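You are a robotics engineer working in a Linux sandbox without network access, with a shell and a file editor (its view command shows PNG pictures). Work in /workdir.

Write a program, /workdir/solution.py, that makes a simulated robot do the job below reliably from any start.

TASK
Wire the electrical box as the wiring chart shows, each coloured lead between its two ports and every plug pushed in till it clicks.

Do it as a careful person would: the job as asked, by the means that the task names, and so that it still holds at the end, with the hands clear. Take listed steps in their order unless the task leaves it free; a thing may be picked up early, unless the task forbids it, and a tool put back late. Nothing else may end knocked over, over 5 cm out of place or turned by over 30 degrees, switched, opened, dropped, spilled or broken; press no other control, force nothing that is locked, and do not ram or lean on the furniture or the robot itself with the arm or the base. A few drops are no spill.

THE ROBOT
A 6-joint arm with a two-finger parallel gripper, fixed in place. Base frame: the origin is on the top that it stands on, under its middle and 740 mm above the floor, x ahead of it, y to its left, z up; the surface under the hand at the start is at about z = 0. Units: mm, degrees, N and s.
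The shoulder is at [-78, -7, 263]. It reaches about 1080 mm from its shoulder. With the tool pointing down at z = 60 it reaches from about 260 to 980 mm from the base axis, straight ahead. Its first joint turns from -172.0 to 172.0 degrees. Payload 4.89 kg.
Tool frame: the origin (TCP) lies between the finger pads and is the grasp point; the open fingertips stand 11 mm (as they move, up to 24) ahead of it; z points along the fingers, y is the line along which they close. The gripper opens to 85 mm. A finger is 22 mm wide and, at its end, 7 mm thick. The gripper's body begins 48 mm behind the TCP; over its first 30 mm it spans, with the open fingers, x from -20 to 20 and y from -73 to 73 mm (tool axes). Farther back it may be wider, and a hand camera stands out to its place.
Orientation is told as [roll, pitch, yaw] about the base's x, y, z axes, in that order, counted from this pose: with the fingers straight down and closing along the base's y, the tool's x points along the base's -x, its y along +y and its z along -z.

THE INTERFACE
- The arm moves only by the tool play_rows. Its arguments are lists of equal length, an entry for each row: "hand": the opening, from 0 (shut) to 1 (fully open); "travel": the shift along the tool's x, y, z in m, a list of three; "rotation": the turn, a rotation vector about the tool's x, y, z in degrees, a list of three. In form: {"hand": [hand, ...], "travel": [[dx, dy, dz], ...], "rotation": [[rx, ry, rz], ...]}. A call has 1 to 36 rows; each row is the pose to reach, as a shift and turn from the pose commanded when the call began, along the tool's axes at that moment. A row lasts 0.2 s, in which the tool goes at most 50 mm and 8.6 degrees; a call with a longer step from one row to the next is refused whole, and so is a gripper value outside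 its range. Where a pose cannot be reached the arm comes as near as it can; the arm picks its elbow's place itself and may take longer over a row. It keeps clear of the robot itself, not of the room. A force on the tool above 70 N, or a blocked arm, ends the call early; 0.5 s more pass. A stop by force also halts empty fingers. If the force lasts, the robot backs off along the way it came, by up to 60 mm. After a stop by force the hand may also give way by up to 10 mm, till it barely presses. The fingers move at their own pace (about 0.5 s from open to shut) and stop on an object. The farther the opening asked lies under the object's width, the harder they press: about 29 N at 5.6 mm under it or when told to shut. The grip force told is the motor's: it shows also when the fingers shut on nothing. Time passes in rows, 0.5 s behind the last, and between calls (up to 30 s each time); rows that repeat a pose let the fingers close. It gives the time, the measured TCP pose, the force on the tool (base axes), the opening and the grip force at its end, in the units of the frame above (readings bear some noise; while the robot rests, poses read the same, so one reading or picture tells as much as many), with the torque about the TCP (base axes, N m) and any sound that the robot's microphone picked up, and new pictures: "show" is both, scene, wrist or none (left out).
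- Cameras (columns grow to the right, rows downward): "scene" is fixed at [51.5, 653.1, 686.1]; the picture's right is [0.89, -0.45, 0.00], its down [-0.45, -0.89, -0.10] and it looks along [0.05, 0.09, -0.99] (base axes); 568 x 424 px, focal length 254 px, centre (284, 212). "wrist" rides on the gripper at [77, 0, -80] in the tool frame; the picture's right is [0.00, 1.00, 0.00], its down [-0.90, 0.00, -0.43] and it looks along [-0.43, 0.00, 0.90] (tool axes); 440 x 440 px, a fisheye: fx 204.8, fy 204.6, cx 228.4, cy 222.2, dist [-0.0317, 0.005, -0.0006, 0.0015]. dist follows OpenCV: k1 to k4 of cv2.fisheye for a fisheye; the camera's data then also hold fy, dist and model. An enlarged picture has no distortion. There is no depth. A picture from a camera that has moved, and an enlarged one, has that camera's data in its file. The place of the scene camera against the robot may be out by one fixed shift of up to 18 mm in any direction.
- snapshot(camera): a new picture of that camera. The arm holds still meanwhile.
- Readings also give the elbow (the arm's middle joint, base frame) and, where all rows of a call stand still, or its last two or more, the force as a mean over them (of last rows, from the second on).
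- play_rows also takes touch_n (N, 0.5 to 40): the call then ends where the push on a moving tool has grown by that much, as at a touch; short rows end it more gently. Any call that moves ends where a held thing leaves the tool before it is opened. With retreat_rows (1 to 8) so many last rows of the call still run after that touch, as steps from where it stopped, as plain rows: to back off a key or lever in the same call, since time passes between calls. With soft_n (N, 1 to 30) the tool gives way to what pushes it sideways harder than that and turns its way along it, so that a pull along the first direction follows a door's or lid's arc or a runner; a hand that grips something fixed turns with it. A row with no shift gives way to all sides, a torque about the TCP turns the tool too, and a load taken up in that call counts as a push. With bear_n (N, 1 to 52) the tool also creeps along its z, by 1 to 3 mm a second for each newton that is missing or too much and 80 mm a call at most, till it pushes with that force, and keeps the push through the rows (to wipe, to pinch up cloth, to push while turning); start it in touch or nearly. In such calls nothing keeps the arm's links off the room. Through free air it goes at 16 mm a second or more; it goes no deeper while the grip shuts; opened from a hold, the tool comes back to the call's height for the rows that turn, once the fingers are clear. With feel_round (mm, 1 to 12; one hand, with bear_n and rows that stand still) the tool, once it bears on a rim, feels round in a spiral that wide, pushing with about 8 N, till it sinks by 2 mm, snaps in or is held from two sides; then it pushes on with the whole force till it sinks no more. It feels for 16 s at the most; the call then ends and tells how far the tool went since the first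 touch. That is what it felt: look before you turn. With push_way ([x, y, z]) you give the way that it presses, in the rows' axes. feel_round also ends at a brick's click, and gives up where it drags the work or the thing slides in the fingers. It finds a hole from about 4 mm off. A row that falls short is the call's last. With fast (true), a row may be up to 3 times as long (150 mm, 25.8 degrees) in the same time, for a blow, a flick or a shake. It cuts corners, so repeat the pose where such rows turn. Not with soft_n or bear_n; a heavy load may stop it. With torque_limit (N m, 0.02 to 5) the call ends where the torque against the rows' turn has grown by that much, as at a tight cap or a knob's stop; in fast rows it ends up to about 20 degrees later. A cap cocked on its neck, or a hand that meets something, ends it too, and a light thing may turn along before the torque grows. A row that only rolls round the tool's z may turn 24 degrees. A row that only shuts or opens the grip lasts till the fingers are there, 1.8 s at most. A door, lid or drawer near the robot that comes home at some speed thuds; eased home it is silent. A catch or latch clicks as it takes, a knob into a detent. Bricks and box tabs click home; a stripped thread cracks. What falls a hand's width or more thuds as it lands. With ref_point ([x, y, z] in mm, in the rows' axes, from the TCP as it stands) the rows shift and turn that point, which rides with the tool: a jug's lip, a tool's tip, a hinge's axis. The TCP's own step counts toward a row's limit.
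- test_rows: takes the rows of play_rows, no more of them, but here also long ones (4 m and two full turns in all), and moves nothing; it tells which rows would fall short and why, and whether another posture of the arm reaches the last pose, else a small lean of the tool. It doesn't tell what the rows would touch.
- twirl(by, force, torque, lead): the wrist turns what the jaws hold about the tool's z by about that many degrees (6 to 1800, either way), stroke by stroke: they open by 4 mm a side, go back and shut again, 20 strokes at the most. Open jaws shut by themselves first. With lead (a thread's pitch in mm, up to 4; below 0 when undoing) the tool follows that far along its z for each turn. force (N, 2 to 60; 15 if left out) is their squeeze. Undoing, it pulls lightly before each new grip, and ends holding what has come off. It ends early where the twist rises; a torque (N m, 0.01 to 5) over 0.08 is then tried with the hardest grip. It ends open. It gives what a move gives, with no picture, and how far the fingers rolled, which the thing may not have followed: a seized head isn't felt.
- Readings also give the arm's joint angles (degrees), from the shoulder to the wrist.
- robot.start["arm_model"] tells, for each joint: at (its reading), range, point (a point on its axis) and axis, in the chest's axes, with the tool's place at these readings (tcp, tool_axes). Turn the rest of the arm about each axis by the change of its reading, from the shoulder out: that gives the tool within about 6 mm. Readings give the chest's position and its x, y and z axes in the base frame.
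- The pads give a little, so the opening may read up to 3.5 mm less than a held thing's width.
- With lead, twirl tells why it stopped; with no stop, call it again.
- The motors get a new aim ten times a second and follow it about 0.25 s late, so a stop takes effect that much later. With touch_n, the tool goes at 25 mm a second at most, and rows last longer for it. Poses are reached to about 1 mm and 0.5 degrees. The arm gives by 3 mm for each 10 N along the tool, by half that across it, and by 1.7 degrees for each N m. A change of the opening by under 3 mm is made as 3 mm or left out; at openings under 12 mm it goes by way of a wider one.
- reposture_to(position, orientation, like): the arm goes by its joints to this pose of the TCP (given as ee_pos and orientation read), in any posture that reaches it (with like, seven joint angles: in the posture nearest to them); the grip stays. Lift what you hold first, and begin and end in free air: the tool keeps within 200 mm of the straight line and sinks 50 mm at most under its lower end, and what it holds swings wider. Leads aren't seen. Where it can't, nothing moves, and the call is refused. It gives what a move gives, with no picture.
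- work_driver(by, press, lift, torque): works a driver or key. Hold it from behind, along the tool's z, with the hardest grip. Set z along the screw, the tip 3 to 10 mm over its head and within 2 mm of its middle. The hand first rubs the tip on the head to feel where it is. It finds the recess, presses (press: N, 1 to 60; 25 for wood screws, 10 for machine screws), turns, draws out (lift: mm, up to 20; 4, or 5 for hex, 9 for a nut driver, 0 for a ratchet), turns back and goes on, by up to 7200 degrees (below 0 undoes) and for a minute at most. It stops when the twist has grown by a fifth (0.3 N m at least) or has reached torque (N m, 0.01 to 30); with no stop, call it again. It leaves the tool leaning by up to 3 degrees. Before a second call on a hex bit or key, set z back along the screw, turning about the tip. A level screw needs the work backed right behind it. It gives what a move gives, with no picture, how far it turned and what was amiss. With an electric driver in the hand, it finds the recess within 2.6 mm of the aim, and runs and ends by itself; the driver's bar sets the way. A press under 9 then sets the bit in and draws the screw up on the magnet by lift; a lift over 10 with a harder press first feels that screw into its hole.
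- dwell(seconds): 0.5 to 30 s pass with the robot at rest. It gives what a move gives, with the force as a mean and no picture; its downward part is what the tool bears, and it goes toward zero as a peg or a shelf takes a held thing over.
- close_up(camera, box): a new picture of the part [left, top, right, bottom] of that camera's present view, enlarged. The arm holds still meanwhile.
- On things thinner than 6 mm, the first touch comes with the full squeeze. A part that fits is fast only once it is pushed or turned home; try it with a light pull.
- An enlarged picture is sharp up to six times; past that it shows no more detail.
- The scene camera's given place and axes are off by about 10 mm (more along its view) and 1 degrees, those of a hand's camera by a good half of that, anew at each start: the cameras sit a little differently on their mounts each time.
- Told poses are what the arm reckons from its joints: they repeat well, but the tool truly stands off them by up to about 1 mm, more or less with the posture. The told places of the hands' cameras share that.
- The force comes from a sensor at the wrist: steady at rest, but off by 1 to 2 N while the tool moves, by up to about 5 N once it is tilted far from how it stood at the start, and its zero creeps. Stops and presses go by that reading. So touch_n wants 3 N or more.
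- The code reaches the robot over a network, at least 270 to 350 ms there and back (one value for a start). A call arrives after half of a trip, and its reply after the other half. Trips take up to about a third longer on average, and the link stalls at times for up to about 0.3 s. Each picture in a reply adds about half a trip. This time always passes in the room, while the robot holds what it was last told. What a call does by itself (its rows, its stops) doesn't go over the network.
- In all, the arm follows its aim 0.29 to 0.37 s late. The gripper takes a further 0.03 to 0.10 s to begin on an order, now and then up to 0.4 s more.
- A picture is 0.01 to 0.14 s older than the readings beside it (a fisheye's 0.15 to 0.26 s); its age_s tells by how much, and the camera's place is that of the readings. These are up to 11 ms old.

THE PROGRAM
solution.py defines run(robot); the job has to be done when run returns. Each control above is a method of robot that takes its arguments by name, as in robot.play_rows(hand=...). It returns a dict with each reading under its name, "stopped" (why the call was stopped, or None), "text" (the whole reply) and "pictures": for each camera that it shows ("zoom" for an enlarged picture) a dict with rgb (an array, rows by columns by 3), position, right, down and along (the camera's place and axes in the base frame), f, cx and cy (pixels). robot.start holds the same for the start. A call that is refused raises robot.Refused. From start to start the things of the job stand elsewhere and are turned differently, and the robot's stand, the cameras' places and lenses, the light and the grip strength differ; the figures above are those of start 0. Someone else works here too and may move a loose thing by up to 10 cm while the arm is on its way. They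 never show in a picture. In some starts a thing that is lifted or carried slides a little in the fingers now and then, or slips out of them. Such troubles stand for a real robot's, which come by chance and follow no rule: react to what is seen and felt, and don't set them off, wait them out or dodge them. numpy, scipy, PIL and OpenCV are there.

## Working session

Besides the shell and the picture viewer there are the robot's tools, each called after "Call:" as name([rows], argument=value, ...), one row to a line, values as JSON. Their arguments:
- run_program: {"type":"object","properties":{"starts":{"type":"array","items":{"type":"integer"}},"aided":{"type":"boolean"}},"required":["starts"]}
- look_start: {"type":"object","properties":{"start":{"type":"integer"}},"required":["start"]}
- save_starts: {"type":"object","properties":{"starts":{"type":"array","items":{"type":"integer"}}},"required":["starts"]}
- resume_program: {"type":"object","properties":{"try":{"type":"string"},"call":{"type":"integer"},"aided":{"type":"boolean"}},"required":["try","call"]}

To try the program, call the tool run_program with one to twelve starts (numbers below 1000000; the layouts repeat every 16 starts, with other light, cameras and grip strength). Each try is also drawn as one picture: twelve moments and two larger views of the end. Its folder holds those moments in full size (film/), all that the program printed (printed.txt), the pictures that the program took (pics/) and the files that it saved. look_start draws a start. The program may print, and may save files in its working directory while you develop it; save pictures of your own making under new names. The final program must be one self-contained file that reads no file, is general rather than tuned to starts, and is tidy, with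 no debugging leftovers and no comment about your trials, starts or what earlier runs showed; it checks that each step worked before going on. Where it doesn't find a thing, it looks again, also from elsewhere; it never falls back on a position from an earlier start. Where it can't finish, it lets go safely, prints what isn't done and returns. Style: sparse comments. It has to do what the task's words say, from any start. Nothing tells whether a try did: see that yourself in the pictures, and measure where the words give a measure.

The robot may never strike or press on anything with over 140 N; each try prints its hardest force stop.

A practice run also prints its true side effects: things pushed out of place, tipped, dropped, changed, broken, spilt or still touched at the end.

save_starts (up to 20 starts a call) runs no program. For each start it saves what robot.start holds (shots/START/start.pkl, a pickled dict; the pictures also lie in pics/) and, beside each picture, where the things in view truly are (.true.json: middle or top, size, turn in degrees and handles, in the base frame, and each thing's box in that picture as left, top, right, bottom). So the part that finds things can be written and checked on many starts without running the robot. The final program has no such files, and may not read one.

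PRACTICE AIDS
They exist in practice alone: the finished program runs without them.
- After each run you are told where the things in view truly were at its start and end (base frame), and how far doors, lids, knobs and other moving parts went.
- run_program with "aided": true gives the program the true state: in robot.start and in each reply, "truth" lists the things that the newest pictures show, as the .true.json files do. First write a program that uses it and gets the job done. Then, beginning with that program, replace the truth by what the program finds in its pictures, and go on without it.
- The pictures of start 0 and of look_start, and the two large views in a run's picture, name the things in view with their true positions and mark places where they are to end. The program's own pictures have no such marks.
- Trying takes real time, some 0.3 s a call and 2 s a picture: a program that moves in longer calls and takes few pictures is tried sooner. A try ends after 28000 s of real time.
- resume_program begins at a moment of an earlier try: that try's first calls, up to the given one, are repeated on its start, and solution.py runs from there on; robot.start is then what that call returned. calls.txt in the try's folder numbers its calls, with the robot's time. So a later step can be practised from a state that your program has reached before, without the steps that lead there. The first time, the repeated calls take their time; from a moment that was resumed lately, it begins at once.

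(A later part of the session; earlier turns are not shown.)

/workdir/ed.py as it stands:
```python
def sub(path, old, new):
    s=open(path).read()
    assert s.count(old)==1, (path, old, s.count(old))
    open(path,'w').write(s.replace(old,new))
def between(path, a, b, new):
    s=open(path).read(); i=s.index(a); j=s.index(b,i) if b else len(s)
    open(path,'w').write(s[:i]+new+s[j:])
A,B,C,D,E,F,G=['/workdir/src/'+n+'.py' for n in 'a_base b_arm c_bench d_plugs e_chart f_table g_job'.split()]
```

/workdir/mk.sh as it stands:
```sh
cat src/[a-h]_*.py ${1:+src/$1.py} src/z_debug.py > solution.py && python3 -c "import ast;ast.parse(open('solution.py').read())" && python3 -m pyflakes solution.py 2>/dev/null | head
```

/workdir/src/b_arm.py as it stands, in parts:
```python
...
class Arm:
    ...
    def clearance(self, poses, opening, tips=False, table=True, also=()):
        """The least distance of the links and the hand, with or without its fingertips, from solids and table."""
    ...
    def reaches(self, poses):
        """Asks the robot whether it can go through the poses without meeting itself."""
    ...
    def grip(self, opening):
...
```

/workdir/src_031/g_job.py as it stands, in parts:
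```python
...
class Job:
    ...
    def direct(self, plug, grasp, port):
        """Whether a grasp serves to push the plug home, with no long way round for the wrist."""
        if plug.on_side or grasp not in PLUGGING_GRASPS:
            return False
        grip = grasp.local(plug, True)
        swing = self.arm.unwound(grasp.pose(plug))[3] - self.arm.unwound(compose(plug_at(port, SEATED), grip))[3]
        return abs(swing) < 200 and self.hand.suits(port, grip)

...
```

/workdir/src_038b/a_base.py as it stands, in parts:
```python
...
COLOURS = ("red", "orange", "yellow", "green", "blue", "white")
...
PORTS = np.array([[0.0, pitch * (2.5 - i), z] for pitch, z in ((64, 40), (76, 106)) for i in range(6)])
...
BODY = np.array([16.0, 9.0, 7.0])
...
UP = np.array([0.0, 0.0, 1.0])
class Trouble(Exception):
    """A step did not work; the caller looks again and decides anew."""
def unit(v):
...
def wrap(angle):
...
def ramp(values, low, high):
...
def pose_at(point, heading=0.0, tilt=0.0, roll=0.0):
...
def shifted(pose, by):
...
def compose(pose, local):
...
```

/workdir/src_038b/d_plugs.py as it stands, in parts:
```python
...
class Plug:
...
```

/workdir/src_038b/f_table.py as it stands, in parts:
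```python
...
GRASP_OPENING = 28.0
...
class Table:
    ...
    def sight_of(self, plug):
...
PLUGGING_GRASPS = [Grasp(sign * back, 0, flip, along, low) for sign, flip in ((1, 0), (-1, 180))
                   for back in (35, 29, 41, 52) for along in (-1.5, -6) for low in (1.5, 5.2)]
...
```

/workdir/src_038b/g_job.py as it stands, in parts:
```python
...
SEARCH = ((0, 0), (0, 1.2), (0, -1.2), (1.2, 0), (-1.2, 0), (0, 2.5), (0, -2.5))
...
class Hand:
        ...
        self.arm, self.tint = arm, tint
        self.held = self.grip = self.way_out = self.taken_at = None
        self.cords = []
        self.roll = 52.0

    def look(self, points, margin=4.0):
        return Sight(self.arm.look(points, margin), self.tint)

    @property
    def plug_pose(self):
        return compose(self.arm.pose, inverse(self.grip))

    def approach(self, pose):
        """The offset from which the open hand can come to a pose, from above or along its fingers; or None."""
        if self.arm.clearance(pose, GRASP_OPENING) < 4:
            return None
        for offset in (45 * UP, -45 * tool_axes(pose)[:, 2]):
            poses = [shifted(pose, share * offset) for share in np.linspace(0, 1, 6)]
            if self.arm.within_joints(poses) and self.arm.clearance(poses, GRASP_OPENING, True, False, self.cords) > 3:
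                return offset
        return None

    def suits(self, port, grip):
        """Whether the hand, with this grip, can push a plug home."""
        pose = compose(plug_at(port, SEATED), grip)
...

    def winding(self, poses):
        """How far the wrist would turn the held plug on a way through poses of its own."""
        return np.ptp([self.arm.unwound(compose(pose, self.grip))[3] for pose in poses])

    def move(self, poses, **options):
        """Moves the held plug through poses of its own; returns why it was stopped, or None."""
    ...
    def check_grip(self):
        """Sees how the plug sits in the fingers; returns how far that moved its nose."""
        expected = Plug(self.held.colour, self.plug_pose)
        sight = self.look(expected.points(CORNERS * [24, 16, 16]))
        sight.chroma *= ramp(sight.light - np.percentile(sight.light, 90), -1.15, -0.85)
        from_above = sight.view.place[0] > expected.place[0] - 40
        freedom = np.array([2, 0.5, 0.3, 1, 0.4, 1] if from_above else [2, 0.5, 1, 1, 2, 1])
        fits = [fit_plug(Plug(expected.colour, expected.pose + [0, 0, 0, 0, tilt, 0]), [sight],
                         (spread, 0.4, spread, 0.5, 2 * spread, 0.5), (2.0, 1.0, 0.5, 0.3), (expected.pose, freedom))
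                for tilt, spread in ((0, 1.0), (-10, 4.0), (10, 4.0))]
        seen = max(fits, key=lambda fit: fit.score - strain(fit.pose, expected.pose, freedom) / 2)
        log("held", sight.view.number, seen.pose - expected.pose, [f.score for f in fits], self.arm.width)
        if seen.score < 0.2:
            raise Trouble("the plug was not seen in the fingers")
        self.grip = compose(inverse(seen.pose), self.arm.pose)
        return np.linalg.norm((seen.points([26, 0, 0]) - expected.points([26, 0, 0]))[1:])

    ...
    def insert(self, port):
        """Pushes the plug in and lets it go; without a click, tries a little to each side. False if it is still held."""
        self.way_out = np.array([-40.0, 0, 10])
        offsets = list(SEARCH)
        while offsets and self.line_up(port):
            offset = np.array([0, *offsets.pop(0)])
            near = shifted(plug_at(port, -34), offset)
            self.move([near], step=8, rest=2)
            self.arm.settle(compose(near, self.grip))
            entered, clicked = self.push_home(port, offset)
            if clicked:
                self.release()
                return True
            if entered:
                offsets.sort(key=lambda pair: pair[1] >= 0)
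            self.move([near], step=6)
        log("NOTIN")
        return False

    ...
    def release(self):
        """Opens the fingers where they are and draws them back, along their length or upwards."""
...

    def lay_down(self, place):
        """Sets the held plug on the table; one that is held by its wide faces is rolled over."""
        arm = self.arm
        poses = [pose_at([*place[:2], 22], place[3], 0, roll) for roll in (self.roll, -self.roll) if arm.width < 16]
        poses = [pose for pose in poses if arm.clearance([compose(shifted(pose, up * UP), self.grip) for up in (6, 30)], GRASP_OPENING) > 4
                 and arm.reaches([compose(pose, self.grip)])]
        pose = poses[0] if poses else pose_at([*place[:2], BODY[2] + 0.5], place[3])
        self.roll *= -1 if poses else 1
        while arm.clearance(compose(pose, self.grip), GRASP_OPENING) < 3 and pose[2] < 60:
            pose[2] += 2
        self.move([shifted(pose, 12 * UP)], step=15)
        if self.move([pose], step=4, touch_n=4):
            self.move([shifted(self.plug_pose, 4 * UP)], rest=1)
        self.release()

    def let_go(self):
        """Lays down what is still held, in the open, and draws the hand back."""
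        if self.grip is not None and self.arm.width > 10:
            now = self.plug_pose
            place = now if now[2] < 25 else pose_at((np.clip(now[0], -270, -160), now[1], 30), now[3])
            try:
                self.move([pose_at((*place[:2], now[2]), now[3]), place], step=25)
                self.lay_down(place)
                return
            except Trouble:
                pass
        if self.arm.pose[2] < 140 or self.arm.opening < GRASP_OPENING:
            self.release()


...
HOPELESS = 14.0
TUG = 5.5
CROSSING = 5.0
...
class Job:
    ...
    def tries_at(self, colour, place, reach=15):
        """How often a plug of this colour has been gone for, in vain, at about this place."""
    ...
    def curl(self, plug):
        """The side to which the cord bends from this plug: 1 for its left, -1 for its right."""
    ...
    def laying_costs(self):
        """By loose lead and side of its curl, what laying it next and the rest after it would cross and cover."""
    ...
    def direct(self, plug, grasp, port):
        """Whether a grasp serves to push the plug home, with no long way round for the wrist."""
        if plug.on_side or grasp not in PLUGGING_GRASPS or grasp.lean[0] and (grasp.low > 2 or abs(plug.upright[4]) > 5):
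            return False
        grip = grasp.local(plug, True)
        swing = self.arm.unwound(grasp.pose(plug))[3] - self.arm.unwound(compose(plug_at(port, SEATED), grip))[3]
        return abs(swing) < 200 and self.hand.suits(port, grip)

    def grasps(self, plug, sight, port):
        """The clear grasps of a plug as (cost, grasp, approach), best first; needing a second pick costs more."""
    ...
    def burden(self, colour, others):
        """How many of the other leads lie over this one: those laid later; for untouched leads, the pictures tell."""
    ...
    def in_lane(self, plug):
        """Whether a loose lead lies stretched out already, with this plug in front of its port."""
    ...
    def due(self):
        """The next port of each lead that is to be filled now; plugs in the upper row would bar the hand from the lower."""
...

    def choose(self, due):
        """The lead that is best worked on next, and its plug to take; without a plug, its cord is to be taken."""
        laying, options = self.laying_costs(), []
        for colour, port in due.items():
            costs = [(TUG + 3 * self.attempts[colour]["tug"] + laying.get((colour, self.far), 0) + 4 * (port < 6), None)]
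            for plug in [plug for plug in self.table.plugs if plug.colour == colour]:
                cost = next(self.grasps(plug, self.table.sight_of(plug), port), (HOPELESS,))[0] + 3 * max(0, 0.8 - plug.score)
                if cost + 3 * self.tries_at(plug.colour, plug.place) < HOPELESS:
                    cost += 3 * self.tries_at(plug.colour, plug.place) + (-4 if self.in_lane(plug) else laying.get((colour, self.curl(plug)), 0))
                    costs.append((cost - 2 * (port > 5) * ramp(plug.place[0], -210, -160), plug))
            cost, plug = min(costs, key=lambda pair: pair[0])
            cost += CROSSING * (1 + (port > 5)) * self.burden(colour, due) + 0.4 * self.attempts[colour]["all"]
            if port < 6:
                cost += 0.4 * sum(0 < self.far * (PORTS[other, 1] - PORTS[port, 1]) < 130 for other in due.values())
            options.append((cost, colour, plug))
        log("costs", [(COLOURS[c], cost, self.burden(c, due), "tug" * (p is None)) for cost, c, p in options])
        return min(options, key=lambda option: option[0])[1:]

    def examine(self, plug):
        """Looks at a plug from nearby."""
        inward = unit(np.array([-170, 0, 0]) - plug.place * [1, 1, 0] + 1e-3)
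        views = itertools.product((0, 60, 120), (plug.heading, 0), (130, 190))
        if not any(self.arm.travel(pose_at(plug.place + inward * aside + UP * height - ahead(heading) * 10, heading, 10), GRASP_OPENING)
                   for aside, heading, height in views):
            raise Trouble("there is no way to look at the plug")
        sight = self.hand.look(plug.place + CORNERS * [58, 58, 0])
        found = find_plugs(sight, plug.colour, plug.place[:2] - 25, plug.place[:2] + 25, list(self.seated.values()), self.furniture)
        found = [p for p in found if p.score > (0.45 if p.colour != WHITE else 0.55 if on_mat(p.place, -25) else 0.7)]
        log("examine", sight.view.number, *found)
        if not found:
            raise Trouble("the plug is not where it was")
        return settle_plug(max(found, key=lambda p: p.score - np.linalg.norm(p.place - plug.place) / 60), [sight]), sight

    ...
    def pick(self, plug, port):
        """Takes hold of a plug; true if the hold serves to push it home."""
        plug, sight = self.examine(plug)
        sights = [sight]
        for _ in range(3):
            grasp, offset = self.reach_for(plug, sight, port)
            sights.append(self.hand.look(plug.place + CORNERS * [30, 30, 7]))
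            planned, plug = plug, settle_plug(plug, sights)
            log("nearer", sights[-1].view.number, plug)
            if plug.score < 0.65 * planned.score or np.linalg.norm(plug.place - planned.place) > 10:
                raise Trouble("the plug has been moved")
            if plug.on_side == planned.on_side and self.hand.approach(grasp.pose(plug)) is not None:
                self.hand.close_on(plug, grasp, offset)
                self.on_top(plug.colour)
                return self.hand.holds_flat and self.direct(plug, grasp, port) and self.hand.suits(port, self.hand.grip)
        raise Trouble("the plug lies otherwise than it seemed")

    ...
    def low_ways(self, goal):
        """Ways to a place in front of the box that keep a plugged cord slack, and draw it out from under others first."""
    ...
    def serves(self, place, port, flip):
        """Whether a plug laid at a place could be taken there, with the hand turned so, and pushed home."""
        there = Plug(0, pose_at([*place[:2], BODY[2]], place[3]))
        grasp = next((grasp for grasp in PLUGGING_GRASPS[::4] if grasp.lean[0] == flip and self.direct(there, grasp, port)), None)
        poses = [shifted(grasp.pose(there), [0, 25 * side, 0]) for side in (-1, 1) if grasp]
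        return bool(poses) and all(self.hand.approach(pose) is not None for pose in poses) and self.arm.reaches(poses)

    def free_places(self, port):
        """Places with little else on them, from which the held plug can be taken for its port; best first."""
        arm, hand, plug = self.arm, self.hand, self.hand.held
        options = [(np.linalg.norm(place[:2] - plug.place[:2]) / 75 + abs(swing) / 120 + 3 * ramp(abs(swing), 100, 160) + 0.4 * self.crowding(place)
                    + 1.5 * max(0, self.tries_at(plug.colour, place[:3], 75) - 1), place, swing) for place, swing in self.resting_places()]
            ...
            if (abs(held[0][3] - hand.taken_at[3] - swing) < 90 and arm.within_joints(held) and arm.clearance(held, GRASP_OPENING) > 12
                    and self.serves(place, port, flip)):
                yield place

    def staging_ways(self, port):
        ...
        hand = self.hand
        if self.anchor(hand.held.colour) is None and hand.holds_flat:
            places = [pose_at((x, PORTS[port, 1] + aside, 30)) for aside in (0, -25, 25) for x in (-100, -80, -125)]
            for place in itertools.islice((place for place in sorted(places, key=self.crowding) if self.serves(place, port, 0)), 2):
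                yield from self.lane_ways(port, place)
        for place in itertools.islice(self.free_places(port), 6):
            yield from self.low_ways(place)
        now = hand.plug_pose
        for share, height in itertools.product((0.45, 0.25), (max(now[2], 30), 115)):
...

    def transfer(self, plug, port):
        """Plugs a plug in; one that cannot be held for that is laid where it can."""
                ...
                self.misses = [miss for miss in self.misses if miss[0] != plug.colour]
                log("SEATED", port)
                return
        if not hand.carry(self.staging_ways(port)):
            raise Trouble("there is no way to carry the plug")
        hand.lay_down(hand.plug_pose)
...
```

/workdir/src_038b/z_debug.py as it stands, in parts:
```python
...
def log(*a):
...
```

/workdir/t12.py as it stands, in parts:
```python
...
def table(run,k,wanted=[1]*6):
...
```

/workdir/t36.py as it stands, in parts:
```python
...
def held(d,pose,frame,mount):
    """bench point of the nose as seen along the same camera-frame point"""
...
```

```bash
cd /workdir; cat > e1.py <<'E'
from ed import *
between(G, '    def lay_down(self, place):', '    def let_go', '''    def rolled(self, place, roll):
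        """The pose from which a plug that is held by its wide faces can fall flat at a place; None if the arm can't get there."""
        pose = pose_at([*place[:2], 22], place[3], 0, roll)
        hand = [compose(shifted(pose, up * UP), self.grip) for up in (30, 6)]
        return pose if self.arm.clearance(hand, GRASP_OPENING) > 4 and self.arm.reaches(hand) else None

    def lay_down(self, place):
        """Sets the held plug on the table; one that is held by its wide faces is rolled over, each time the other way."""
        arm, pose = self.arm, pose_at([*place[:2], BODY[2] + 0.5], place[3])
        if self.holds_edgewise:
            rolled = (self.rolled(place, roll) for roll in (self.roll, -self.roll))
            pose = next((option for option in rolled if option is not None), pose)
            log("ROLL", pose[5])
            self.roll *= -1
        while arm.clearance(compose(pose, self.grip), GRASP_OPENING) < 3 and pose[2] < 60:
            pose[2] += 2
        self.move([shifted(pose, 12 * UP)], step=15)
        if self.move([pose], step=4, touch_n=4):
            self.move([shifted(self.plug_pose, 4 * UP)], rest=1)
        self.release()

''')
sub(G, '''    def winding(self, poses):''', '''    @property
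    def holds_edgewise(self):
        return self.arm.width < BODY[1] + BODY[2]

    @property
    def holds_reversed(self):
        return abs(wrap(self.grip[3])) > 90

    def winding(self, poses):''')
sub(G, '''        from_above = sight.view.place[0] > expected.place[0] - 40
        freedom = np.array([2, 0.5, 0.3, 1, 0.4, 1] if from_above else''', '''        freedom = np.array([2, 0.5, 0.3, 1, 0.4, 1] if self.holds_reversed else''')
sub(G, '''        offsets = list(SEARCH)
''', '''        offsets = [pair for pair in SEARCH if not (self.holds_reversed and pair[0])]
''')
sub(G, '''        if plug.on_side or grasp not in PLUGGING_GRASPS or grasp.lean[0] and (grasp.low > 2 or abs(plug.upright[4]) > 5):
            return False
''', '''        if plug.on_side or grasp not in PLUGGING_GRASPS:
            return False
        if grasp.lean[0] and (grasp.low > 2 or abs(plug.upright[4]) > 5 or self.attempts[plug.colour]["reversed"] % 3):
            return False
''')
between(G, '    def choose(self, due):', '    def examine', '''    def choose(self, due):
        """The lead that is best worked on next, and its plug to take; without a plug, its cord is to be taken."""
        laying, options = self.laying_costs(), []
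        for colour, port in due.items():
            costs = [(TUG + 3 * self.attempts[colour]["tug"] + laying.get((colour, self.far), 0) + 4 * (port < 6), 0, None)]
            for plug in [plug for plug in self.table.plugs if plug.colour == colour]:
                tries = self.tries_at(colour, plug.place)
                effort = next(self.grasps(plug, self.table.sight_of(plug), port), (HOPELESS,))[0] + 3 * max(0, 0.8 - plug.score) + 3 * tries
                if effort < HOPELESS:
                    cost = effort + (-4 if self.in_lane(plug) and tries < 2 else laying.get((colour, self.curl(plug)), 0))
                    costs.append((cost - 2 * (port > 5) * ramp(plug.place[0], -210, -160), effort, plug))
            cost, effort, plug = min(costs, key=lambda option: option[0])
            cost += CROSSING * (1 + (port > 5)) * self.burden(colour, due) + 0.4 * self.attempts[colour]["all"]
            if port < 6:
                # A lead that is hard to take gets no easier while others are laid over it.
                cost -= 0.65 * min(effort, 6.5)
                cost += 0.4 * sum(0 < self.far * (PORTS[other, 1] - PORTS[port, 1]) < 130 for other in due.values())
            options.append((cost, colour, plug))
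        log("costs", [(COLOURS[c], cost, self.burden(c, due), "tug" * (p is None)) for cost, c, p in options])
        return min(options, key=lambda option: option[0])[1:]

''')
sub(G, '''        plug, sight = self.examine(plug)
        sights = [sight]
''', '''        seen, (plug, sight) = plug.place, self.examine(plug)
        if plug.on_side and self.table.partner(plug) and self.tries_at(plug.colour, seen) == 1:
            self.misses += 2 * [(plug.colour, seen)]
            raise Trouble("the plug lies on its side; its partner may do better")
        sights = [sight]
''')
sub(G, '''        there = Plug(0, pose_at([*place[:2], BODY[2]], place[3]))''', '''        there = Plug(self.hand.held.colour, pose_at([*place[:2], BODY[2]], place[3]))''')
sub(G, '''                    and self.serves(place, port, flip)):
                yield place
''', '''                    and self.serves(place, port, flip) and not (hand.holds_edgewise and hand.rolled(place, hand.roll) is None)):
                yield place, swing

    def overshoot(self, place, swing):
        """How far to go past a place and back: a bent cord springs back, and a partner that is pushed along stays too near."""
        plug, partner = self.hand.held, self.table.partner(self.hand.held)
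        if partner is None:
            return pose_at((0, 0, 5), np.clip(0.6 * swing, -45, 45))
        towards = unit((partner.place - plug.place) * [1, 1, 0])
        return pose_at(towards * np.clip(0.5 * (place[:3] - plug.place) @ towards, 0, 60) + 5 * UP)
''')
sub(G, '''is None and hand.holds_flat:
            places''', '''is None and (hand.holds_flat or hand.holds_edgewise):
            places''')
sub(G, '''        for place in itertools.islice(self.free_places(port), 6):
            yield from self.low_ways(place)
''', '''        for place, swing in itertools.islice(self.free_places(port), 6):
            for share, way in itertools.product((1.0, 0.5, 0.0), self.low_ways(place)):
                yield way + [([place + share * self.overshoot(place, swing)], 20, 1), ([place], 20, 1)]
''')
sub(G, '''                log("SEATED", port)
                return
''', '''                log("SEATED", port)
                return
            self.attempts[plug.colour]["reversed"] |= hand.holds_reversed
''')
sub(G, '''self.attempts[plug.colour]["reversed"] % 3):''', '''self.attempts[plug.colour]["reversed"]):''')
E
python3 e1.py; sh mk.sh; grep -n "in_lane" src/g_job.py; cat rep.py
```

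```text
406:    def in_lane(self, plug):
427:                    cost = effort + (-4 if self.in_lane(plug) and tries < 2 else laying.get((colour, self.curl(plug)), 0))
491:        if hand.plug_pose[2] > 30 or self.in_lane(plug):
import glob,re,sys,itertools
ab={'the plug has been moved':'moved','the plug is not where it was':'notthere','no part of the cord can be taken':'nohold','the plug is propped up':'propped','other leads lie on the plug':'covered','the fingers did not close on the plug':'noclose','the plug slipped out':'slip','there is no way to carry the plug':'nocarry','the plug did not go in':'notin','a finger came down on something':'finger','no grasp reaches the plug':'nograsp','the cord is not where it was':'nocord','the fingers did not close on the cord':'nopinch'}
for r in sorted(glob.glob(f'runs/{sys.argv[1]}*')):
    out=[];k=-1
    for l in open(r+'/log.txt'):
        w=l.split()
        if w[1]=='survey': k+=1
        if w[1]=='next': out.append(f'|{k}{w[2][1]}')
        if w[1]=='SEATED': out.append('='+w[2])
        if w[1]=='STAGED': out.append('~')
        if w[1]=='TUG': out.append(f'|{k}TUG{w[2][0]}')
        if w[1] in('SLID','NOTIN'): out.append(' '+w[1])
        if w[1] in('GONE','PROUD'): out.append(f' {w[1]}{w[2]}')
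        if w[1]=='STOP': out.append(' STOP'+('F' if 'force' in l else 'L' if 'left' in l else 'R'))
        if w[1]=='TROUBLE': out.append(' '+ab.get(' '.join(w[2:]),' '.join(w[2:6])))
    print(r[5:],''.join(out),'OK' if 'All six' in open(r+'/printed.txt').read() else 'FAIL')
```

```bash
cd /workdir; cat > e1.py <<'E'
from ed import *
sub(G, '''        if grasp.lean[0] and (grasp.low > 2 or abs(plug.upright[4]) > 5 or self.attempts[plug.colour]["reversed"]):
''', '''        attempts = self.attempts[plug.colour]
        if grasp.lean[0] and (grasp.low > 2 or abs(plug.upright[4]) > 5 or attempts["all"] < attempts["reverse again at"]):
''')
sub(G, '''            self.attempts[plug.colour]["reversed"] |= hand.holds_reversed
''', '''            if hand.holds_reversed:
                self.attempts[plug.colour]["reverse again at"] = self.attempts[plug.colour]["all"] + 4
''')
E
python3 e1.py; sh mk.sh; sed -i "s/^ab={/ab={'the plug lies on its side; its partner may do better':'onside',/; s/if w\[1\] in('SLID','NOTIN')/if w[1] in('SLID','NOTIN','ROLL')/" rep.py
```

```text
(no output)
```

Call:
run_program(starts=[133,138,140,141,142,143,146,148,149,150,154,162])

```text
start 133: the program ran to its end; ended at 885 s after 505 calls; force stops 0; side effects: none; picture: runs/049_start133/film.png
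truly, at the start (base frame, mm): green lead middle [978.0, -83.0, 3.0]; green plug middle [1014.0, -184.0, 7.0], turned -175.0 degrees; green plug middle [962.0, -189.0, 7.0], turned -175.0 degrees; red lead middle [776.0, -67.0, 3.0]; red plug middle [810.0, -143.0, 7.0], turned -145.0 degrees; red plug middle [767.0, -173.0, 7.0], turned -145.0 degrees; orange lead middle [723.0, 7.0, 3.0]; orange plug middle [760.0, -93.0, 7.0], turned -173.0 degrees; orange plug middle [709.0, -99.0, 7.0], turned -173.0 degrees; yellow lead middle [571.0, 2.0, 3.0]; yellow plug middle [649.0, -71.0, 7.0], turned -147.0 degrees; yellow plug middle [605.0, -99.0, 7.0], turned -147.0 degrees; blue lead middle [427.0, 21.0, 3.0]; blue plug middle [477.0, -65.0, 7.0], turned -170.0 degrees; blue plug middle [428.0, -94.0, 7.0], turned -170.0 degrees; white lead middle [408.0, 20.0, 6.0]
truly, at the end (base frame, mm): green lead middle [549.0, -111.0, 59.0]; green plug middle [612.0, -209.0, 106.0], turned 180.0 degrees; green plug middle [490.0, -209.0, 40.0], turned 180.0 degrees; red lead middle [825.0, -127.0, 49.0]; red plug middle [840.0, -209.0, 106.0], turned 180.0 degrees; red plug middle [746.0, -209.0, 40.0], turned -180.0 degrees; orange lead middle [508.0, -120.0, 52.0]; orange plug middle [460.0, -209.0, 106.0], turned 180.0 degrees; orange plug middle [554.0, -209.0, 40.0], turned -180.0 degrees; yellow lead middle [734.0, -128.0, 46.0]; yellow plug middle [688.0, -209.0, 106.0], turned 180.0 degrees; yellow plug middle [810.0, -209.0, 40.0], turned -180.0 degrees; blue lead middle [698.0, -118.0, 47.0]; blue plug middle [764.0, -209.0, 106.0], turned -180.0 degrees; blue plug middle [618.0, -209.0, 40.0], turned 180.0 degrees; white lead middle [597.0, -129.0, 45.0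]
All six leads are plugged in as the chart shows.

start 138: the program ran to its end; ended at 1785 s after 1099 calls; force stops 0; side effects: none; picture: runs/049_start138/film.png
truly, at the start (base frame, mm): green lead middle [557.0, -617.0, 3.0]; green plug middle [509.0, -713.0, 7.0], turned 140.0 degrees; green plug middle [470.0, -679.0, 7.0], turned 140.0 degrees; red lead middle [632.0, -415.0, 3.0]; red plug middle [571.0, -503.0, 7.0], turned 131.0 degrees; red plug middle [537.0, -463.0, 7.0], turned 131.0 degrees; orange lead middle [522.0, -501.0, 3.0]; orange plug middle [478.0, -601.0, 7.0], turned 136.0 degrees; orange plug middle [440.0, -565.0, 7.0], turned 136.0 degrees; yellow lead middle [377.0, -399.0, 3.0]; yellow plug middle [327.0, -493.0, 7.0], turned 138.0 degrees; yellow plug middle [288.0, -459.0, 7.0], turned 138.0 degrees; blue lead middle [255.0, -306.0, 3.0]; blue plug middle [208.0, -388.0, 7.0], turned 153.0 degrees; blue plug middle [161.0, -365.0, 7.0], turned 153.0 degrees; white lead middle [333.0, -160.0, 3.0]
truly, at the end (base frame, mm): green lead middle [331.0, -451.0, 40.0]; green plug middle [234.0, -459.0, 40.0], turned 135.0 degrees; green plug middle [320.0, -545.0, 106.0], turned 135.0 degrees; red lead middle [522.0, -609.0, 51.0]; red plug middle [482.0, -706.0, 106.0], turned 135.0 degrees; red plug middle [415.0, -640.0, 40.0], turned 135.0 degrees; orange lead middle [262.0, -451.0, 84.0]; orange plug middle [280.0, -504.0, 40.0], turned 135.0 degrees; orange plug middle [213.0, -438.0, 106.0], turned -45.0 degrees; yellow lead middle [465.0, -574.0, 46.0]; yellow plug middle [374.0, -599.0, 106.0], turned 135.0 degrees; yellow plug middle [461.0, -685.0, 40.0], turned 135.0 degrees; blue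 lead middle [451.0, -554.0, 44.0]; blue plug middle [428.0, -653.0, 106.0], turned 135.0 degrees; blue plug middle [325.0, -550.0, 40.0], turned 135.0 degrees; white lead middle [352.0, -480.0, 41.0]
All six leads are plugged in as the chart shows.

start 140: the program ran to its end; ended at 884 s after 527 calls; force stops 0; side effects: none; picture: runs/049_start140/film.png
truly, at the start (base frame, mm): green lead middle [964.0, -69.0, 3.0]; green plug middle [965.0, -177.0, 7.0], turned 167.0 degrees; green plug middle [915.0, -165.0, 7.0], turned 167.0 degrees; red lead middle [864.0, -18.0, 3.0]; red plug middle [840.0, -123.0, 7.0], turned 153.0 degrees; red plug middle [794.0, -99.0, 7.0], turned 153.0 degrees; orange lead middle [701.0, -13.0, 3.0]; orange plug middle [695.0, -120.0, 7.0], turned 163.0 degrees; orange plug middle [646.0, -105.0, 7.0], turned 163.0 degrees; yellow lead middle [609.0, -97.0, 8.0]; yellow plug middle [654.0, -192.0, 7.0], turned -167.0 degrees; yellow plug middle [603.0, -203.0, 7.0], turned -167.0 degrees; blue lead middle [485.0, -44.0, 3.0]; blue plug middle [504.0, -150.0, 7.0], turned 176.0 degrees; blue plug middle [452.0, -147.0, 7.0], turned 176.0 degrees; white lead middle [336.0, -75.0, 3.0]
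truly, at the end (base frame, mm): green lead middle [508.0, -115.0, 48.0]; green plug middle [562.0, -209.0, 106.0], turned -180.0 degrees; green plug middle [440.0, -209.0, 40.0], turned 180.0 degrees; red lead middle [753.0, -115.0, 46.0]; red plug middle [790.0, -209.0, 106.0], turned 180.0 degrees; red plug middle [696.0, -209.0, 40.0], turned 180.0 degrees; orange lead middle [444.0, -121.0, 49.0]; orange plug middle [410.0, -209.0, 106.0], turned 180.0 degrees; orange plug middle [504.0, -209.0, 40.0], turned -180.0 degrees; yellow lead middle [689.0, -124.0, 49.0]; yellow plug middle [638.0, -209.0, 106.0], turned 180.0 degrees; yellow plug middle [760.0, -209.0, 40.0], turned -180.0 degrees; blue lead middle [647.0, -118.0, 47.0]; blue plug middle [714.0, -209.0, 106.0], turned -180.0 degrees; blue plug middle [568.0, -209.0, 40.0], turned 180.0 degrees; white lead middle [547.0, -129.0, 45.0]
All six leads are plugged in as the chart shows.

start 141: the program ran to its end; ended at 1167 s after 767 calls; force stops 0; side effects: none; picture: runs/049_start141/film.png
truly, at the start (base frame, mm): green lead middle [-9.0, 888.0, 3.0]; green plug middle [92.0, 925.0, 7.0], turned -84.0 degrees; green plug middle [98.0, 874.0, 7.0], turned -83.0 degrees; red lead middle [77.0, 725.0, 3.0]; red plug middle [184.0, 722.0, 7.0], turned -106.0 degrees; red plug middle [170.0, 672.0, 7.0], turned -106.0 degrees; orange lead middle [74.0, 584.0, 4.0]; orange plug middle [177.0, 591.0, 7.0], turned -95.0 degrees; orange plug middle [172.0, 539.0, 7.0], turned -95.0 degrees; yellow lead middle [-21.0, 607.0, 3.0]; yellow plug middle [83.0, 583.0, 7.0], turned -117.0 degrees; yellow plug middle [59.0, 537.0, 7.0], turned -117.0 degrees; blue lead middle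 [-2.0, 451.0, 3.0]; blue plug middle [104.0, 472.0, 7.0], turned -92.0 degrees; blue plug middle [101.0, 420.0, 7.0], turned -92.0 degrees; white lead middle [37.0, 297.0, 3.0]
truly, at the end (base frame, mm): green lead middle [122.0, 508.0, 45.0]; green plug middle [209.0, 440.0, 40.0], turned -90.0 degrees; green plug middle [209.0, 562.0, 106.0], turned -90.0 degrees; red lead middle [115.0, 753.0, 45.0]; red plug middle [209.0, 790.0, 106.0], turned -90.0 degrees; red plug middle [209.0, 696.0, 40.0], turned -90.0 degrees; orange lead middle [117.0, 463.0, 48.0]; orange plug middle [209.0, 504.0, 40.0], turned -90.0 degrees; orange plug middle [209.0, 410.0, 105.0], turned -90.0 degrees; yellow lead middle [125.0, 686.0, 43.0]; yellow plug middle [209.0, 638.0, 106.0], turned -90.0 degrees; yellow plug middle [209.0, 760.0, 40.0], turned -90.0 degrees; blue lead middle [121.0, 652.0, 44.0]; blue plug middle [209.0, 714.0, 106.0], turned -90.0 degrees; blue plug middle [209.0, 568.0, 40.0], turned -90.0 degrees; white lead middle [125.0, 549.0, 49.0]
All six leads are plugged in as the chart shows.

start 142: the program ran to its end; ended at 777 s after 471 calls; force stops 0; side effects: none; picture: runs/049_start142/film.png
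truly, at the start (base frame, mm): green lead middle [455.0, -178.0, 3.0]; green plug middle [456.0, -70.0, 7.0], turned -15.0 degrees; green plug middle [507.0, -84.0, 7.0], turned -15.0 degrees; red lead middle [450.0, -286.0, 4.0]; red plug middle [457.0, -179.0, 7.0], turned -18.0 degrees; red plug middle [507.0, -196.0, 7.0], turned -18.0 degrees; orange lead middle [669.0, -171.0, 4.0]; orange plug middle [617.0, -77.0, 7.0], turned 16.0 degrees; orange plug middle [667.0, -64.0, 7.0], turned 16.0 degrees; yellow lead middle [750.0, -170.0, 9.0]; yellow plug middle [761.0, -67.0, 7.0], turned -18.0 degrees; yellow plug middle [811.0, -83.0, 7.0], turned -18.0 degrees; blue lead middle [695.0, -242.0, 3.0]; blue plug middle [725.0, -139.0, 7.0], turned -31.0 degrees; blue plug middle [771.0, -165.0, 7.0], turned -30.0 degrees; white lead middle [1004.0, -246.0, 3.0]
truly, at the end (base frame, mm): green lead middle [740.0, -129.0, 53.0]; green plug middle [810.0, -41.0, 40.0], turned 0.0 degrees; green plug middle [688.0, -41.0, 106.0], turned 0.0 degrees; red lead middle [495.0, -129.0, 51.0]; red plug middle [554.0, -41.0, 40.0], turned 0.0 degrees; red plug middle [460.0, -41.0, 106.0], turned 0.0 degrees; orange lead middle [801.0, -137.0, 50.0]; orange plug middle [746.0, -41.0, 40.0], turned 0.0 degrees; orange plug middle [840.0, -41.0, 106.0], turned 0.0 degrees; yellow lead middle [557.0, -131.0, 45.0]; yellow plug middle [490.0, -41.0, 40.0], turned 0.0 degrees; yellow plug middle [612.0, -41.0, 106.0], turned 1.0 degrees; blue lead middle [615.0, -122.0, 53.0]; blue plug middle [682.0, -41.0, 40.0], turned 0.0 degrees; blue plug middle [536.0, -41.0, 106.0], turned 0.0 degrees; white lead middle [683.0, -136.0, 61.0]
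All six leads are plugged in as the chart shows.

start 143: the program ran to its end; ended at 843 s after 476 calls; force stops 0; side effects: none; picture: runs/049_start143/film.png
truly, at the start (base frame, mm): green lead middle [327.0, -223.0, 3.0]; green plug middle [245.0, -154.0, 7.0], turned 37.0 degrees; green plug middle [287.0, -123.0, 7.0], turned 37.0 degrees; red lead middle [424.0, -315.0, 3.0]; red plug middle [379.0, -218.0, 7.0], turned 11.0 degrees; red plug middle [430.0, -208.0, 7.0], turned 11.0 degrees; orange lead middle [545.0, -245.0, 3.0]; orange plug middle [488.0, -155.0, 7.0], turned 21.0 degrees; orange plug middle [536.0, -138.0, 7.0], turned 17.0 degrees; yellow lead middle [625.0, -282.0, 3.0]; yellow plug middle [615.0, -179.0, 7.0], turned -9.0 degrees; yellow plug middle [661.0, -180.0, 7.0], turned -11.0 degrees; blue lead middle [815.0, -279.0, 3.0]; blue plug middle [771.0, -180.0, 7.0], turned 13.0 degrees; blue plug middle [821.0, -172.0, 7.0], turned 10.0 degrees; white lead middle [945.0, -311.0, 3.0]
truly, at the end (base frame, mm): green lead middle [696.0, -177.0, 52.0]; green plug middle [760.0, -91.0, 40.0], turned 0.0 degrees; green plug middle [638.0, -91.0, 106.0], turned 0.0 degrees; red lead middle [446.0, -179.0, 49.0]; red plug middle [504.0, -91.0, 40.0], turned 0.0 degrees; red plug middle [410.0, -91.0, 106.0], turned 0.0 degrees; orange lead middle [738.0, -191.0, 64.0]; orange plug middle [696.0, -91.0, 40.0], turned 0.0 degrees; orange plug middle [790.0, -91.0, 106.0], turned 0.0 degrees; yellow lead middle [509.0, -185.0, 49.0]; yellow plug middle [440.0, -91.0, 40.0], turned 0.0 degrees; yellow plug middle [562.0, -91.0, 106.0], turned 0.0 degrees; blue lead middle [564.0, -173.0, 55.0];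 blue plug middle [632.0, -91.0, 40.0], turned 0.0 degrees; blue plug middle [486.0, -91.0, 106.0], turned 0.0 degrees; white lead middle [631.0, -186.0, 67.0]
All six leads are plugged in as the chart shows.

start 146: the program ran to its end; ended at 993 s after 595 calls; force stops 0; side effects: none; picture: runs/049_start146/film.png
truly, at the start (base frame, mm): green lead middle [941.0, -114.0, 3.0]; green plug middle [997.0, -206.0, 7.0], turned -163.0 degrees; green plug middle [947.0, -221.0, 7.0], turned -163.0 degrees; red lead middle [839.0, -72.0, 3.0]; red plug middle [896.0, -162.0, 7.0], turned -162.0 degrees; red plug middle [847.0, -178.0, 7.0], turned -162.0 degrees; orange lead middle [745.0, -70.0, 3.0]; orange plug middle [791.0, -167.0, 7.0], turned -168.0 degrees; orange plug middle [740.0, -177.0, 7.0], turned -168.0 degrees; yellow lead middle [567.0, -74.0, 3.0]; yellow plug middle [593.0, -178.0, 7.0], turned 180.0 degrees; yellow plug middle [541.0, -178.0, 7.0], turned 180.0 degrees; blue lead middle [321.0, -71.0, 3.0]; blue plug middle [354.0, -173.0, 7.0], turned -176.0 degrees; blue plug middle [302.0, -177.0, 7.0], turned -176.0 degrees; white lead middle [233.0, -126.0, 3.0]
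truly, at the end (base frame, mm): green lead middle [499.0, -110.0, 61.0]; green plug middle [562.0, -209.0, 106.0], turned 180.0 degrees; green plug middle [440.0, -209.0, 40.0], turned 180.0 degrees; red lead middle [752.0, -113.0, 48.0]; red plug middle [790.0, -209.0, 106.0], turned 180.0 degrees; red plug middle [696.0, -209.0, 40.0], turned 180.0 degrees; orange lead middle [456.0, -120.0, 52.0]; orange plug middle [410.0, -209.0, 106.0], turned 180.0 degrees; orange plug middle [504.0, -209.0, 40.0], turned -180.0 degrees; yellow lead middle [685.0, -129.0, 45.0]; yellow plug middle [638.0, -209.0, 106.0], turned 180.0 degrees; yellow plug middle [760.0, -209.0, 40.0], turned -180.0 degrees; blue lead middle [652.0, -126.0, 45.0]; blue plug middle [568.0, -209.0, 40.0], turned 180.0 degrees; blue plug middle [714.0, -209.0, 106.0], turned -180.0 degrees; white lead middle [549.0, -126.0, 49.0]
All six leads are plugged in as the chart shows.

start 148: the program ran to its end; ended at 1659 s after 1069 calls; force stops 0; side effects: none; picture: runs/049_start148/film.png
truly, at the start (base frame, mm): green lead middle [364.0, 85.0, 4.0]; green plug middle [306.0, 177.0, 7.0], turned 16.0 degrees; green plug middle [356.0, 191.0, 7.0], turned 16.0 degrees; red lead middle [401.0, 11.0, 3.0]; red plug middle [369.0, 113.0, 7.0], turned 3.0 degrees; red plug middle [421.0, 116.0, 7.0], turned 3.0 degrees; orange lead middle [535.0, -19.0, 3.0]; orange plug middle [496.0, 80.0, 7.0], turned 7.0 degrees; orange plug middle [548.0, 87.0, 7.0], turned 7.0 degrees; yellow lead middle [843.0, 15.0, 3.0]; yellow plug middle [805.0, 115.0, 7.0], turned 7.0 degrees; yellow plug middle [856.0, 122.0, 7.0], turned 7.0 degrees; blue lead middle [781.0, -85.0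, 3.0]; blue plug middle [797.0, 22.0, 7.0], turned -22.0 degrees; blue plug middle [845.0, 2.0, 7.0], turned -22.0 degrees; white lead middle [989.0, 60.0, 3.0]
truly, at the end (base frame, mm): green lead middle [680.0, 22.0, 97.0]; green plug middle [676.0, 67.0, 21.0], turned 106.0 degrees; green plug middle [748.0, 59.0, 19.0], turned 117.0 degrees; red lead middle [494.0, 74.0, 45.0]; red plug middle [554.0, 159.0, 40.0], turned 0.0 degrees; red plug middle [460.0, 159.0, 106.0], turned 0.0 degrees; orange lead middle [801.0, 65.0, 45.0]; orange plug middle [746.0, 159.0, 40.0], turned 0.0 degrees; orange plug middle [840.0, 159.0, 106.0], turned 0.0 degrees; yellow lead middle [559.0, 68.0, 45.0]; yellow plug middle [490.0, 159.0, 40.0], turned 0.0 degrees; yellow plug middle [612.0, 159.0, 106.0], turned 0.0 degrees; blue lead middle [629.0, 80.0, 63.0]; blue plug middle [682.0, 159.0, 40.0], turned 0.0 degrees; blue plug middle [536.0, 159.0, 106.0], turned 0.0 degrees; white lead middle [704.0, 80.0, 69.0]
Not done: green in 6, green in VALVE

start 149: the program ran to its end; ended at 776 s after 448 calls; force stops 0; side effects: none; picture: runs/049_start149/film.png
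truly, at the start (base frame, mm): green lead middle [978.0, -83.0, 3.0]; green plug middle [1014.0, -184.0, 7.0], turned -175.0 degrees; green plug middle [962.0, -189.0, 7.0], turned -175.0 degrees; red lead middle [776.0, -67.0, 3.0]; red plug middle [810.0, -143.0, 7.0], turned -145.0 degrees; red plug middle [767.0, -173.0, 7.0], turned -145.0 degrees; orange lead middle [723.0, 7.0, 3.0]; orange plug middle [760.0, -93.0, 7.0], turned -173.0 degrees; orange plug middle [709.0, -99.0, 7.0], turned -173.0 degrees; yellow lead middle [571.0, 2.0, 3.0]; yellow plug middle [649.0, -71.0, 7.0], turned -147.0 degrees; yellow plug middle [605.0, -99.0, 7.0], turned -147.0 degrees; blue lead middle [427.0, 21.0, 3.0]; blue plug middle [477.0, -65.0, 7.0], turned -170.0 degrees; blue plug middle [428.0, -94.0, 7.0], turned -170.0 degrees; white lead middle [408.0, 20.0, 6.0]
truly, at the end (base frame, mm): green lead middle [550.0, -111.0, 58.0]; green plug middle [612.0, -209.0, 106.0], turned -180.0 degrees; green plug middle [490.0, -209.0, 40.0], turned 180.0 degrees; red lead middle [829.0, -133.0, 46.0]; red plug middle [840.0, -209.0, 106.0], turned 180.0 degrees; red plug middle [746.0, -209.0, 40.0], turned -180.0 degrees; orange lead middle [507.0, -121.0, 51.0]; orange plug middle [460.0, -209.0, 106.0], turned 180.0 degrees; orange plug middle [554.0, -209.0, 40.0], turned -180.0 degrees; yellow lead middle [735.0, -127.0, 46.0]; yellow plug middle [688.0, -209.0, 106.0], turned 180.0 degrees; yellow plug middle [810.0, -209.0, 40.0], turned -180.0 degrees; blue lead middle [681.0, -113.0, 72.0]; blue plug middle [764.0, -209.0, 106.0], turned -180.0 degrees; blue plug middle [618.0, -209.0, 40.0], turned -180.0 degrees; white lead middle [618.0, -123.0, 64.0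]
All six leads are plugged in as the chart shows.

start 150: the program ran to its end; ended at 952 s after 560 calls; force stops 0; side effects: none; picture: runs/049_start150/film.png
truly, at the start (base frame, mm): green lead middle [309.0, 60.0, 3.0]; green plug middle [318.0, 167.0, 7.0], turned -19.0 degrees; green plug middle [367.0, 150.0, 7.0], turned -19.0 degrees; red lead middle [494.0, -37.0, 3.0]; red plug middle [425.0, 46.0, 7.0], turned 26.0 degrees; red plug middle [472.0, 68.0, 7.0], turned 26.0 degrees; orange lead middle [582.0, 16.0, 3.0]; orange plug middle [592.0, 123.0, 7.0], turned -19.0 degrees; orange plug middle [641.0, 106.0, 7.0], turned -19.0 degrees; yellow lead middle [741.0, -23.0, 3.0]; yellow plug middle [704.0, 78.0, 7.0], turned 6.0 degrees; yellow plug middle [756.0, 83.0, 7.0], turned 6.0 degrees; blue lead middle [889.0, -39.0, 3.0]; blue plug middle [825.0, 47.0, 7.0], turned 23.0 degrees; blue plug middle [873.0, 67.0, 7.0], turned 23.0 degrees; white lead middle [888.0, 58.0, 4.0]
truly, at the end (base frame, mm): green lead middle [747.0, 74.0, 59.0]; green plug middle [810.0, 159.0, 40.0], turned 0.0 degrees; green plug middle [688.0, 159.0, 106.0], turned 0.0 degrees; red lead middle [495.0, 70.0, 51.0]; red plug middle [554.0, 159.0, 40.0], turned 0.0 degrees; red plug middle [460.0, 159.0, 106.0], turned 0.0 degrees; orange lead middle [804.0, 66.0, 45.0]; orange plug middle [746.0, 159.0, 40.0], turned 0.0 degrees; orange plug middle [840.0, 159.0, 106.0], turned 0.0 degrees; yellow lead middle [563.0, 75.0, 47.0]; yellow plug middle [612.0, 159.0, 106.0], turned 0.0 degrees; yellow plug middle [490.0, 159.0, 40.0], turned 0.0 degrees; blue lead middle [598.0, 77.0, 45.0]; blue plug middle [682.0, 159.0,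 40.0], turned 0.0 degrees; blue plug middle [536.0, 159.0, 106.0], turned 0.0 degrees; white lead middle [698.0, 75.0, 50.0]
All six leads are plugged in as the chart shows.

start 154: the program ran to its end; ended at 1032 s after 593 calls; force stops 0; side effects: none; picture: runs/049_start154/film.png
truly, at the start (base frame, mm): green lead middle [557.0, -617.0, 3.0]; green plug middle [509.0, -713.0, 7.0], turned 139.0 degrees; green plug middle [469.0, -680.0, 7.0], turned 139.0 degrees; red lead middle [632.0, -415.0, 3.0]; red plug middle [570.0, -503.0, 7.0], turned 131.0 degrees; red plug middle [536.0, -464.0, 7.0], turned 131.0 degrees; orange lead middle [522.0, -501.0, 3.0]; orange plug middle [478.0, -601.0, 7.0], turned 136.0 degrees; orange plug middle [440.0, -565.0, 7.0], turned 136.0 degrees; yellow lead middle [377.0, -399.0, 3.0]; yellow plug middle [327.0, -493.0, 7.0], turned 138.0 degrees; yellow plug middle [288.0, -459.0, 7.0], turned 138.0 degrees; blue lead middle [255.0, -306.0, 3.0]; blue plug middle [208.0, -389.0, 7.0], turned 153.0 degrees; blue plug middle [161.0, -365.0, 7.0], turned 153.0 degrees; white lead middle [333.0, -160.0, 3.0]
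truly, at the end (base frame, mm): green lead middle [349.0, -459.0, 50.0]; green plug middle [320.0, -545.0, 106.0], turned -45.0 degrees; green plug middle [234.0, -459.0, 40.0], turned -45.0 degrees; red lead middle [522.0, -613.0, 46.0]; red plug middle [482.0, -707.0, 106.0], turned 135.0 degrees; red plug middle [415.0, -640.0, 40.0], turned 135.0 degrees; orange lead middle [296.0, -400.0, 44.0]; orange plug middle [213.0, -438.0, 106.0], turned 135.0 degrees; orange plug middle [279.0, -504.0, 40.0], turned 135.0 degrees; yellow lead middle [471.0, -573.0, 50.0]; yellow plug middle [374.0, -599.0, 106.0], turned 135.0 degrees; yellow plug middle [460.0, -685.0, 40.0], turned 135.0 degrees; blue lead middle [441.0, -531.0, 61.0]; blue plug middle [428.0, -653.0, 106.0], turned 135.0 degrees; blue plug middle [325.0, -550.0, 40.0], turned 135.0 degrees; white lead middle [383.0, -492.0, 57.0]
All six leads are plugged in as the chart shows.

start 162: the program ran to its end; ended at 1223 s after 867 calls; force stops 0; side effects: none; picture: runs/049_start162/film.png
truly, at the start (base frame, mm): green lead middle [941.0, -114.0, 3.0]; green plug middle [997.0, -206.0, 7.0], turned -163.0 degrees; green plug middle [947.0, -221.0, 7.0], turned -163.0 degrees; red lead middle [839.0, -72.0, 3.0]; red plug middle [896.0, -162.0, 7.0], turned -162.0 degrees; red plug middle [847.0, -178.0, 7.0], turned -162.0 degrees; orange lead middle [745.0, -70.0, 3.0]; orange plug middle [791.0, -167.0, 7.0], turned -168.0 degrees; orange plug middle [740.0, -177.0, 7.0], turned -168.0 degrees; yellow lead middle [567.0, -74.0, 3.0]; yellow plug middle [593.0, -178.0, 7.0], turned 180.0 degrees; yellow plug middle [541.0, -178.0, 7.0], turned 180.0 degrees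; blue lead middle [321.0, -71.0, 3.0]; blue plug middle [354.0, -173.0, 7.0], turned -176.0 degrees; blue plug middle [302.0, -177.0, 7.0], turned -176.0 degrees; white lead middle [233.0, -126.0, 3.0]
truly, at the end (base frame, mm): green lead middle [499.0, -112.0, 56.0]; green plug middle [562.0, -209.0, 106.0], turned -180.0 degrees; green plug middle [440.0, -209.0, 40.0], turned 180.0 degrees; red lead middle [738.0, -109.0, 63.0]; red plug middle [790.0, -209.0, 106.0], turned 180.0 degrees; red plug middle [696.0, -209.0, 40.0], turned -180.0 degrees; orange lead middle [456.0, -121.0, 50.0]; orange plug middle [410.0, -209.0, 106.0], turned 180.0 degrees; orange plug middle [504.0, -209.0, 40.0], turned -180.0 degrees; yellow lead middle [697.0, -123.0, 54.0]; yellow plug middle [638.0, -209.0, 106.0], turned 180.0 degrees; yellow plug middle [760.0, -209.0, 40.0], turned -180.0 degrees; blue lead middle [639.0, -124.0, 74.0]; blue plug middle [714.0, -209.0, 106.0], turned 0.0 degrees; blue plug middle [568.0, -209.0, 40.0], turned 180.0 degrees; white lead middle [559.0, -117.0, 62.0]
All six leads are plugged in as the chart shows.
```

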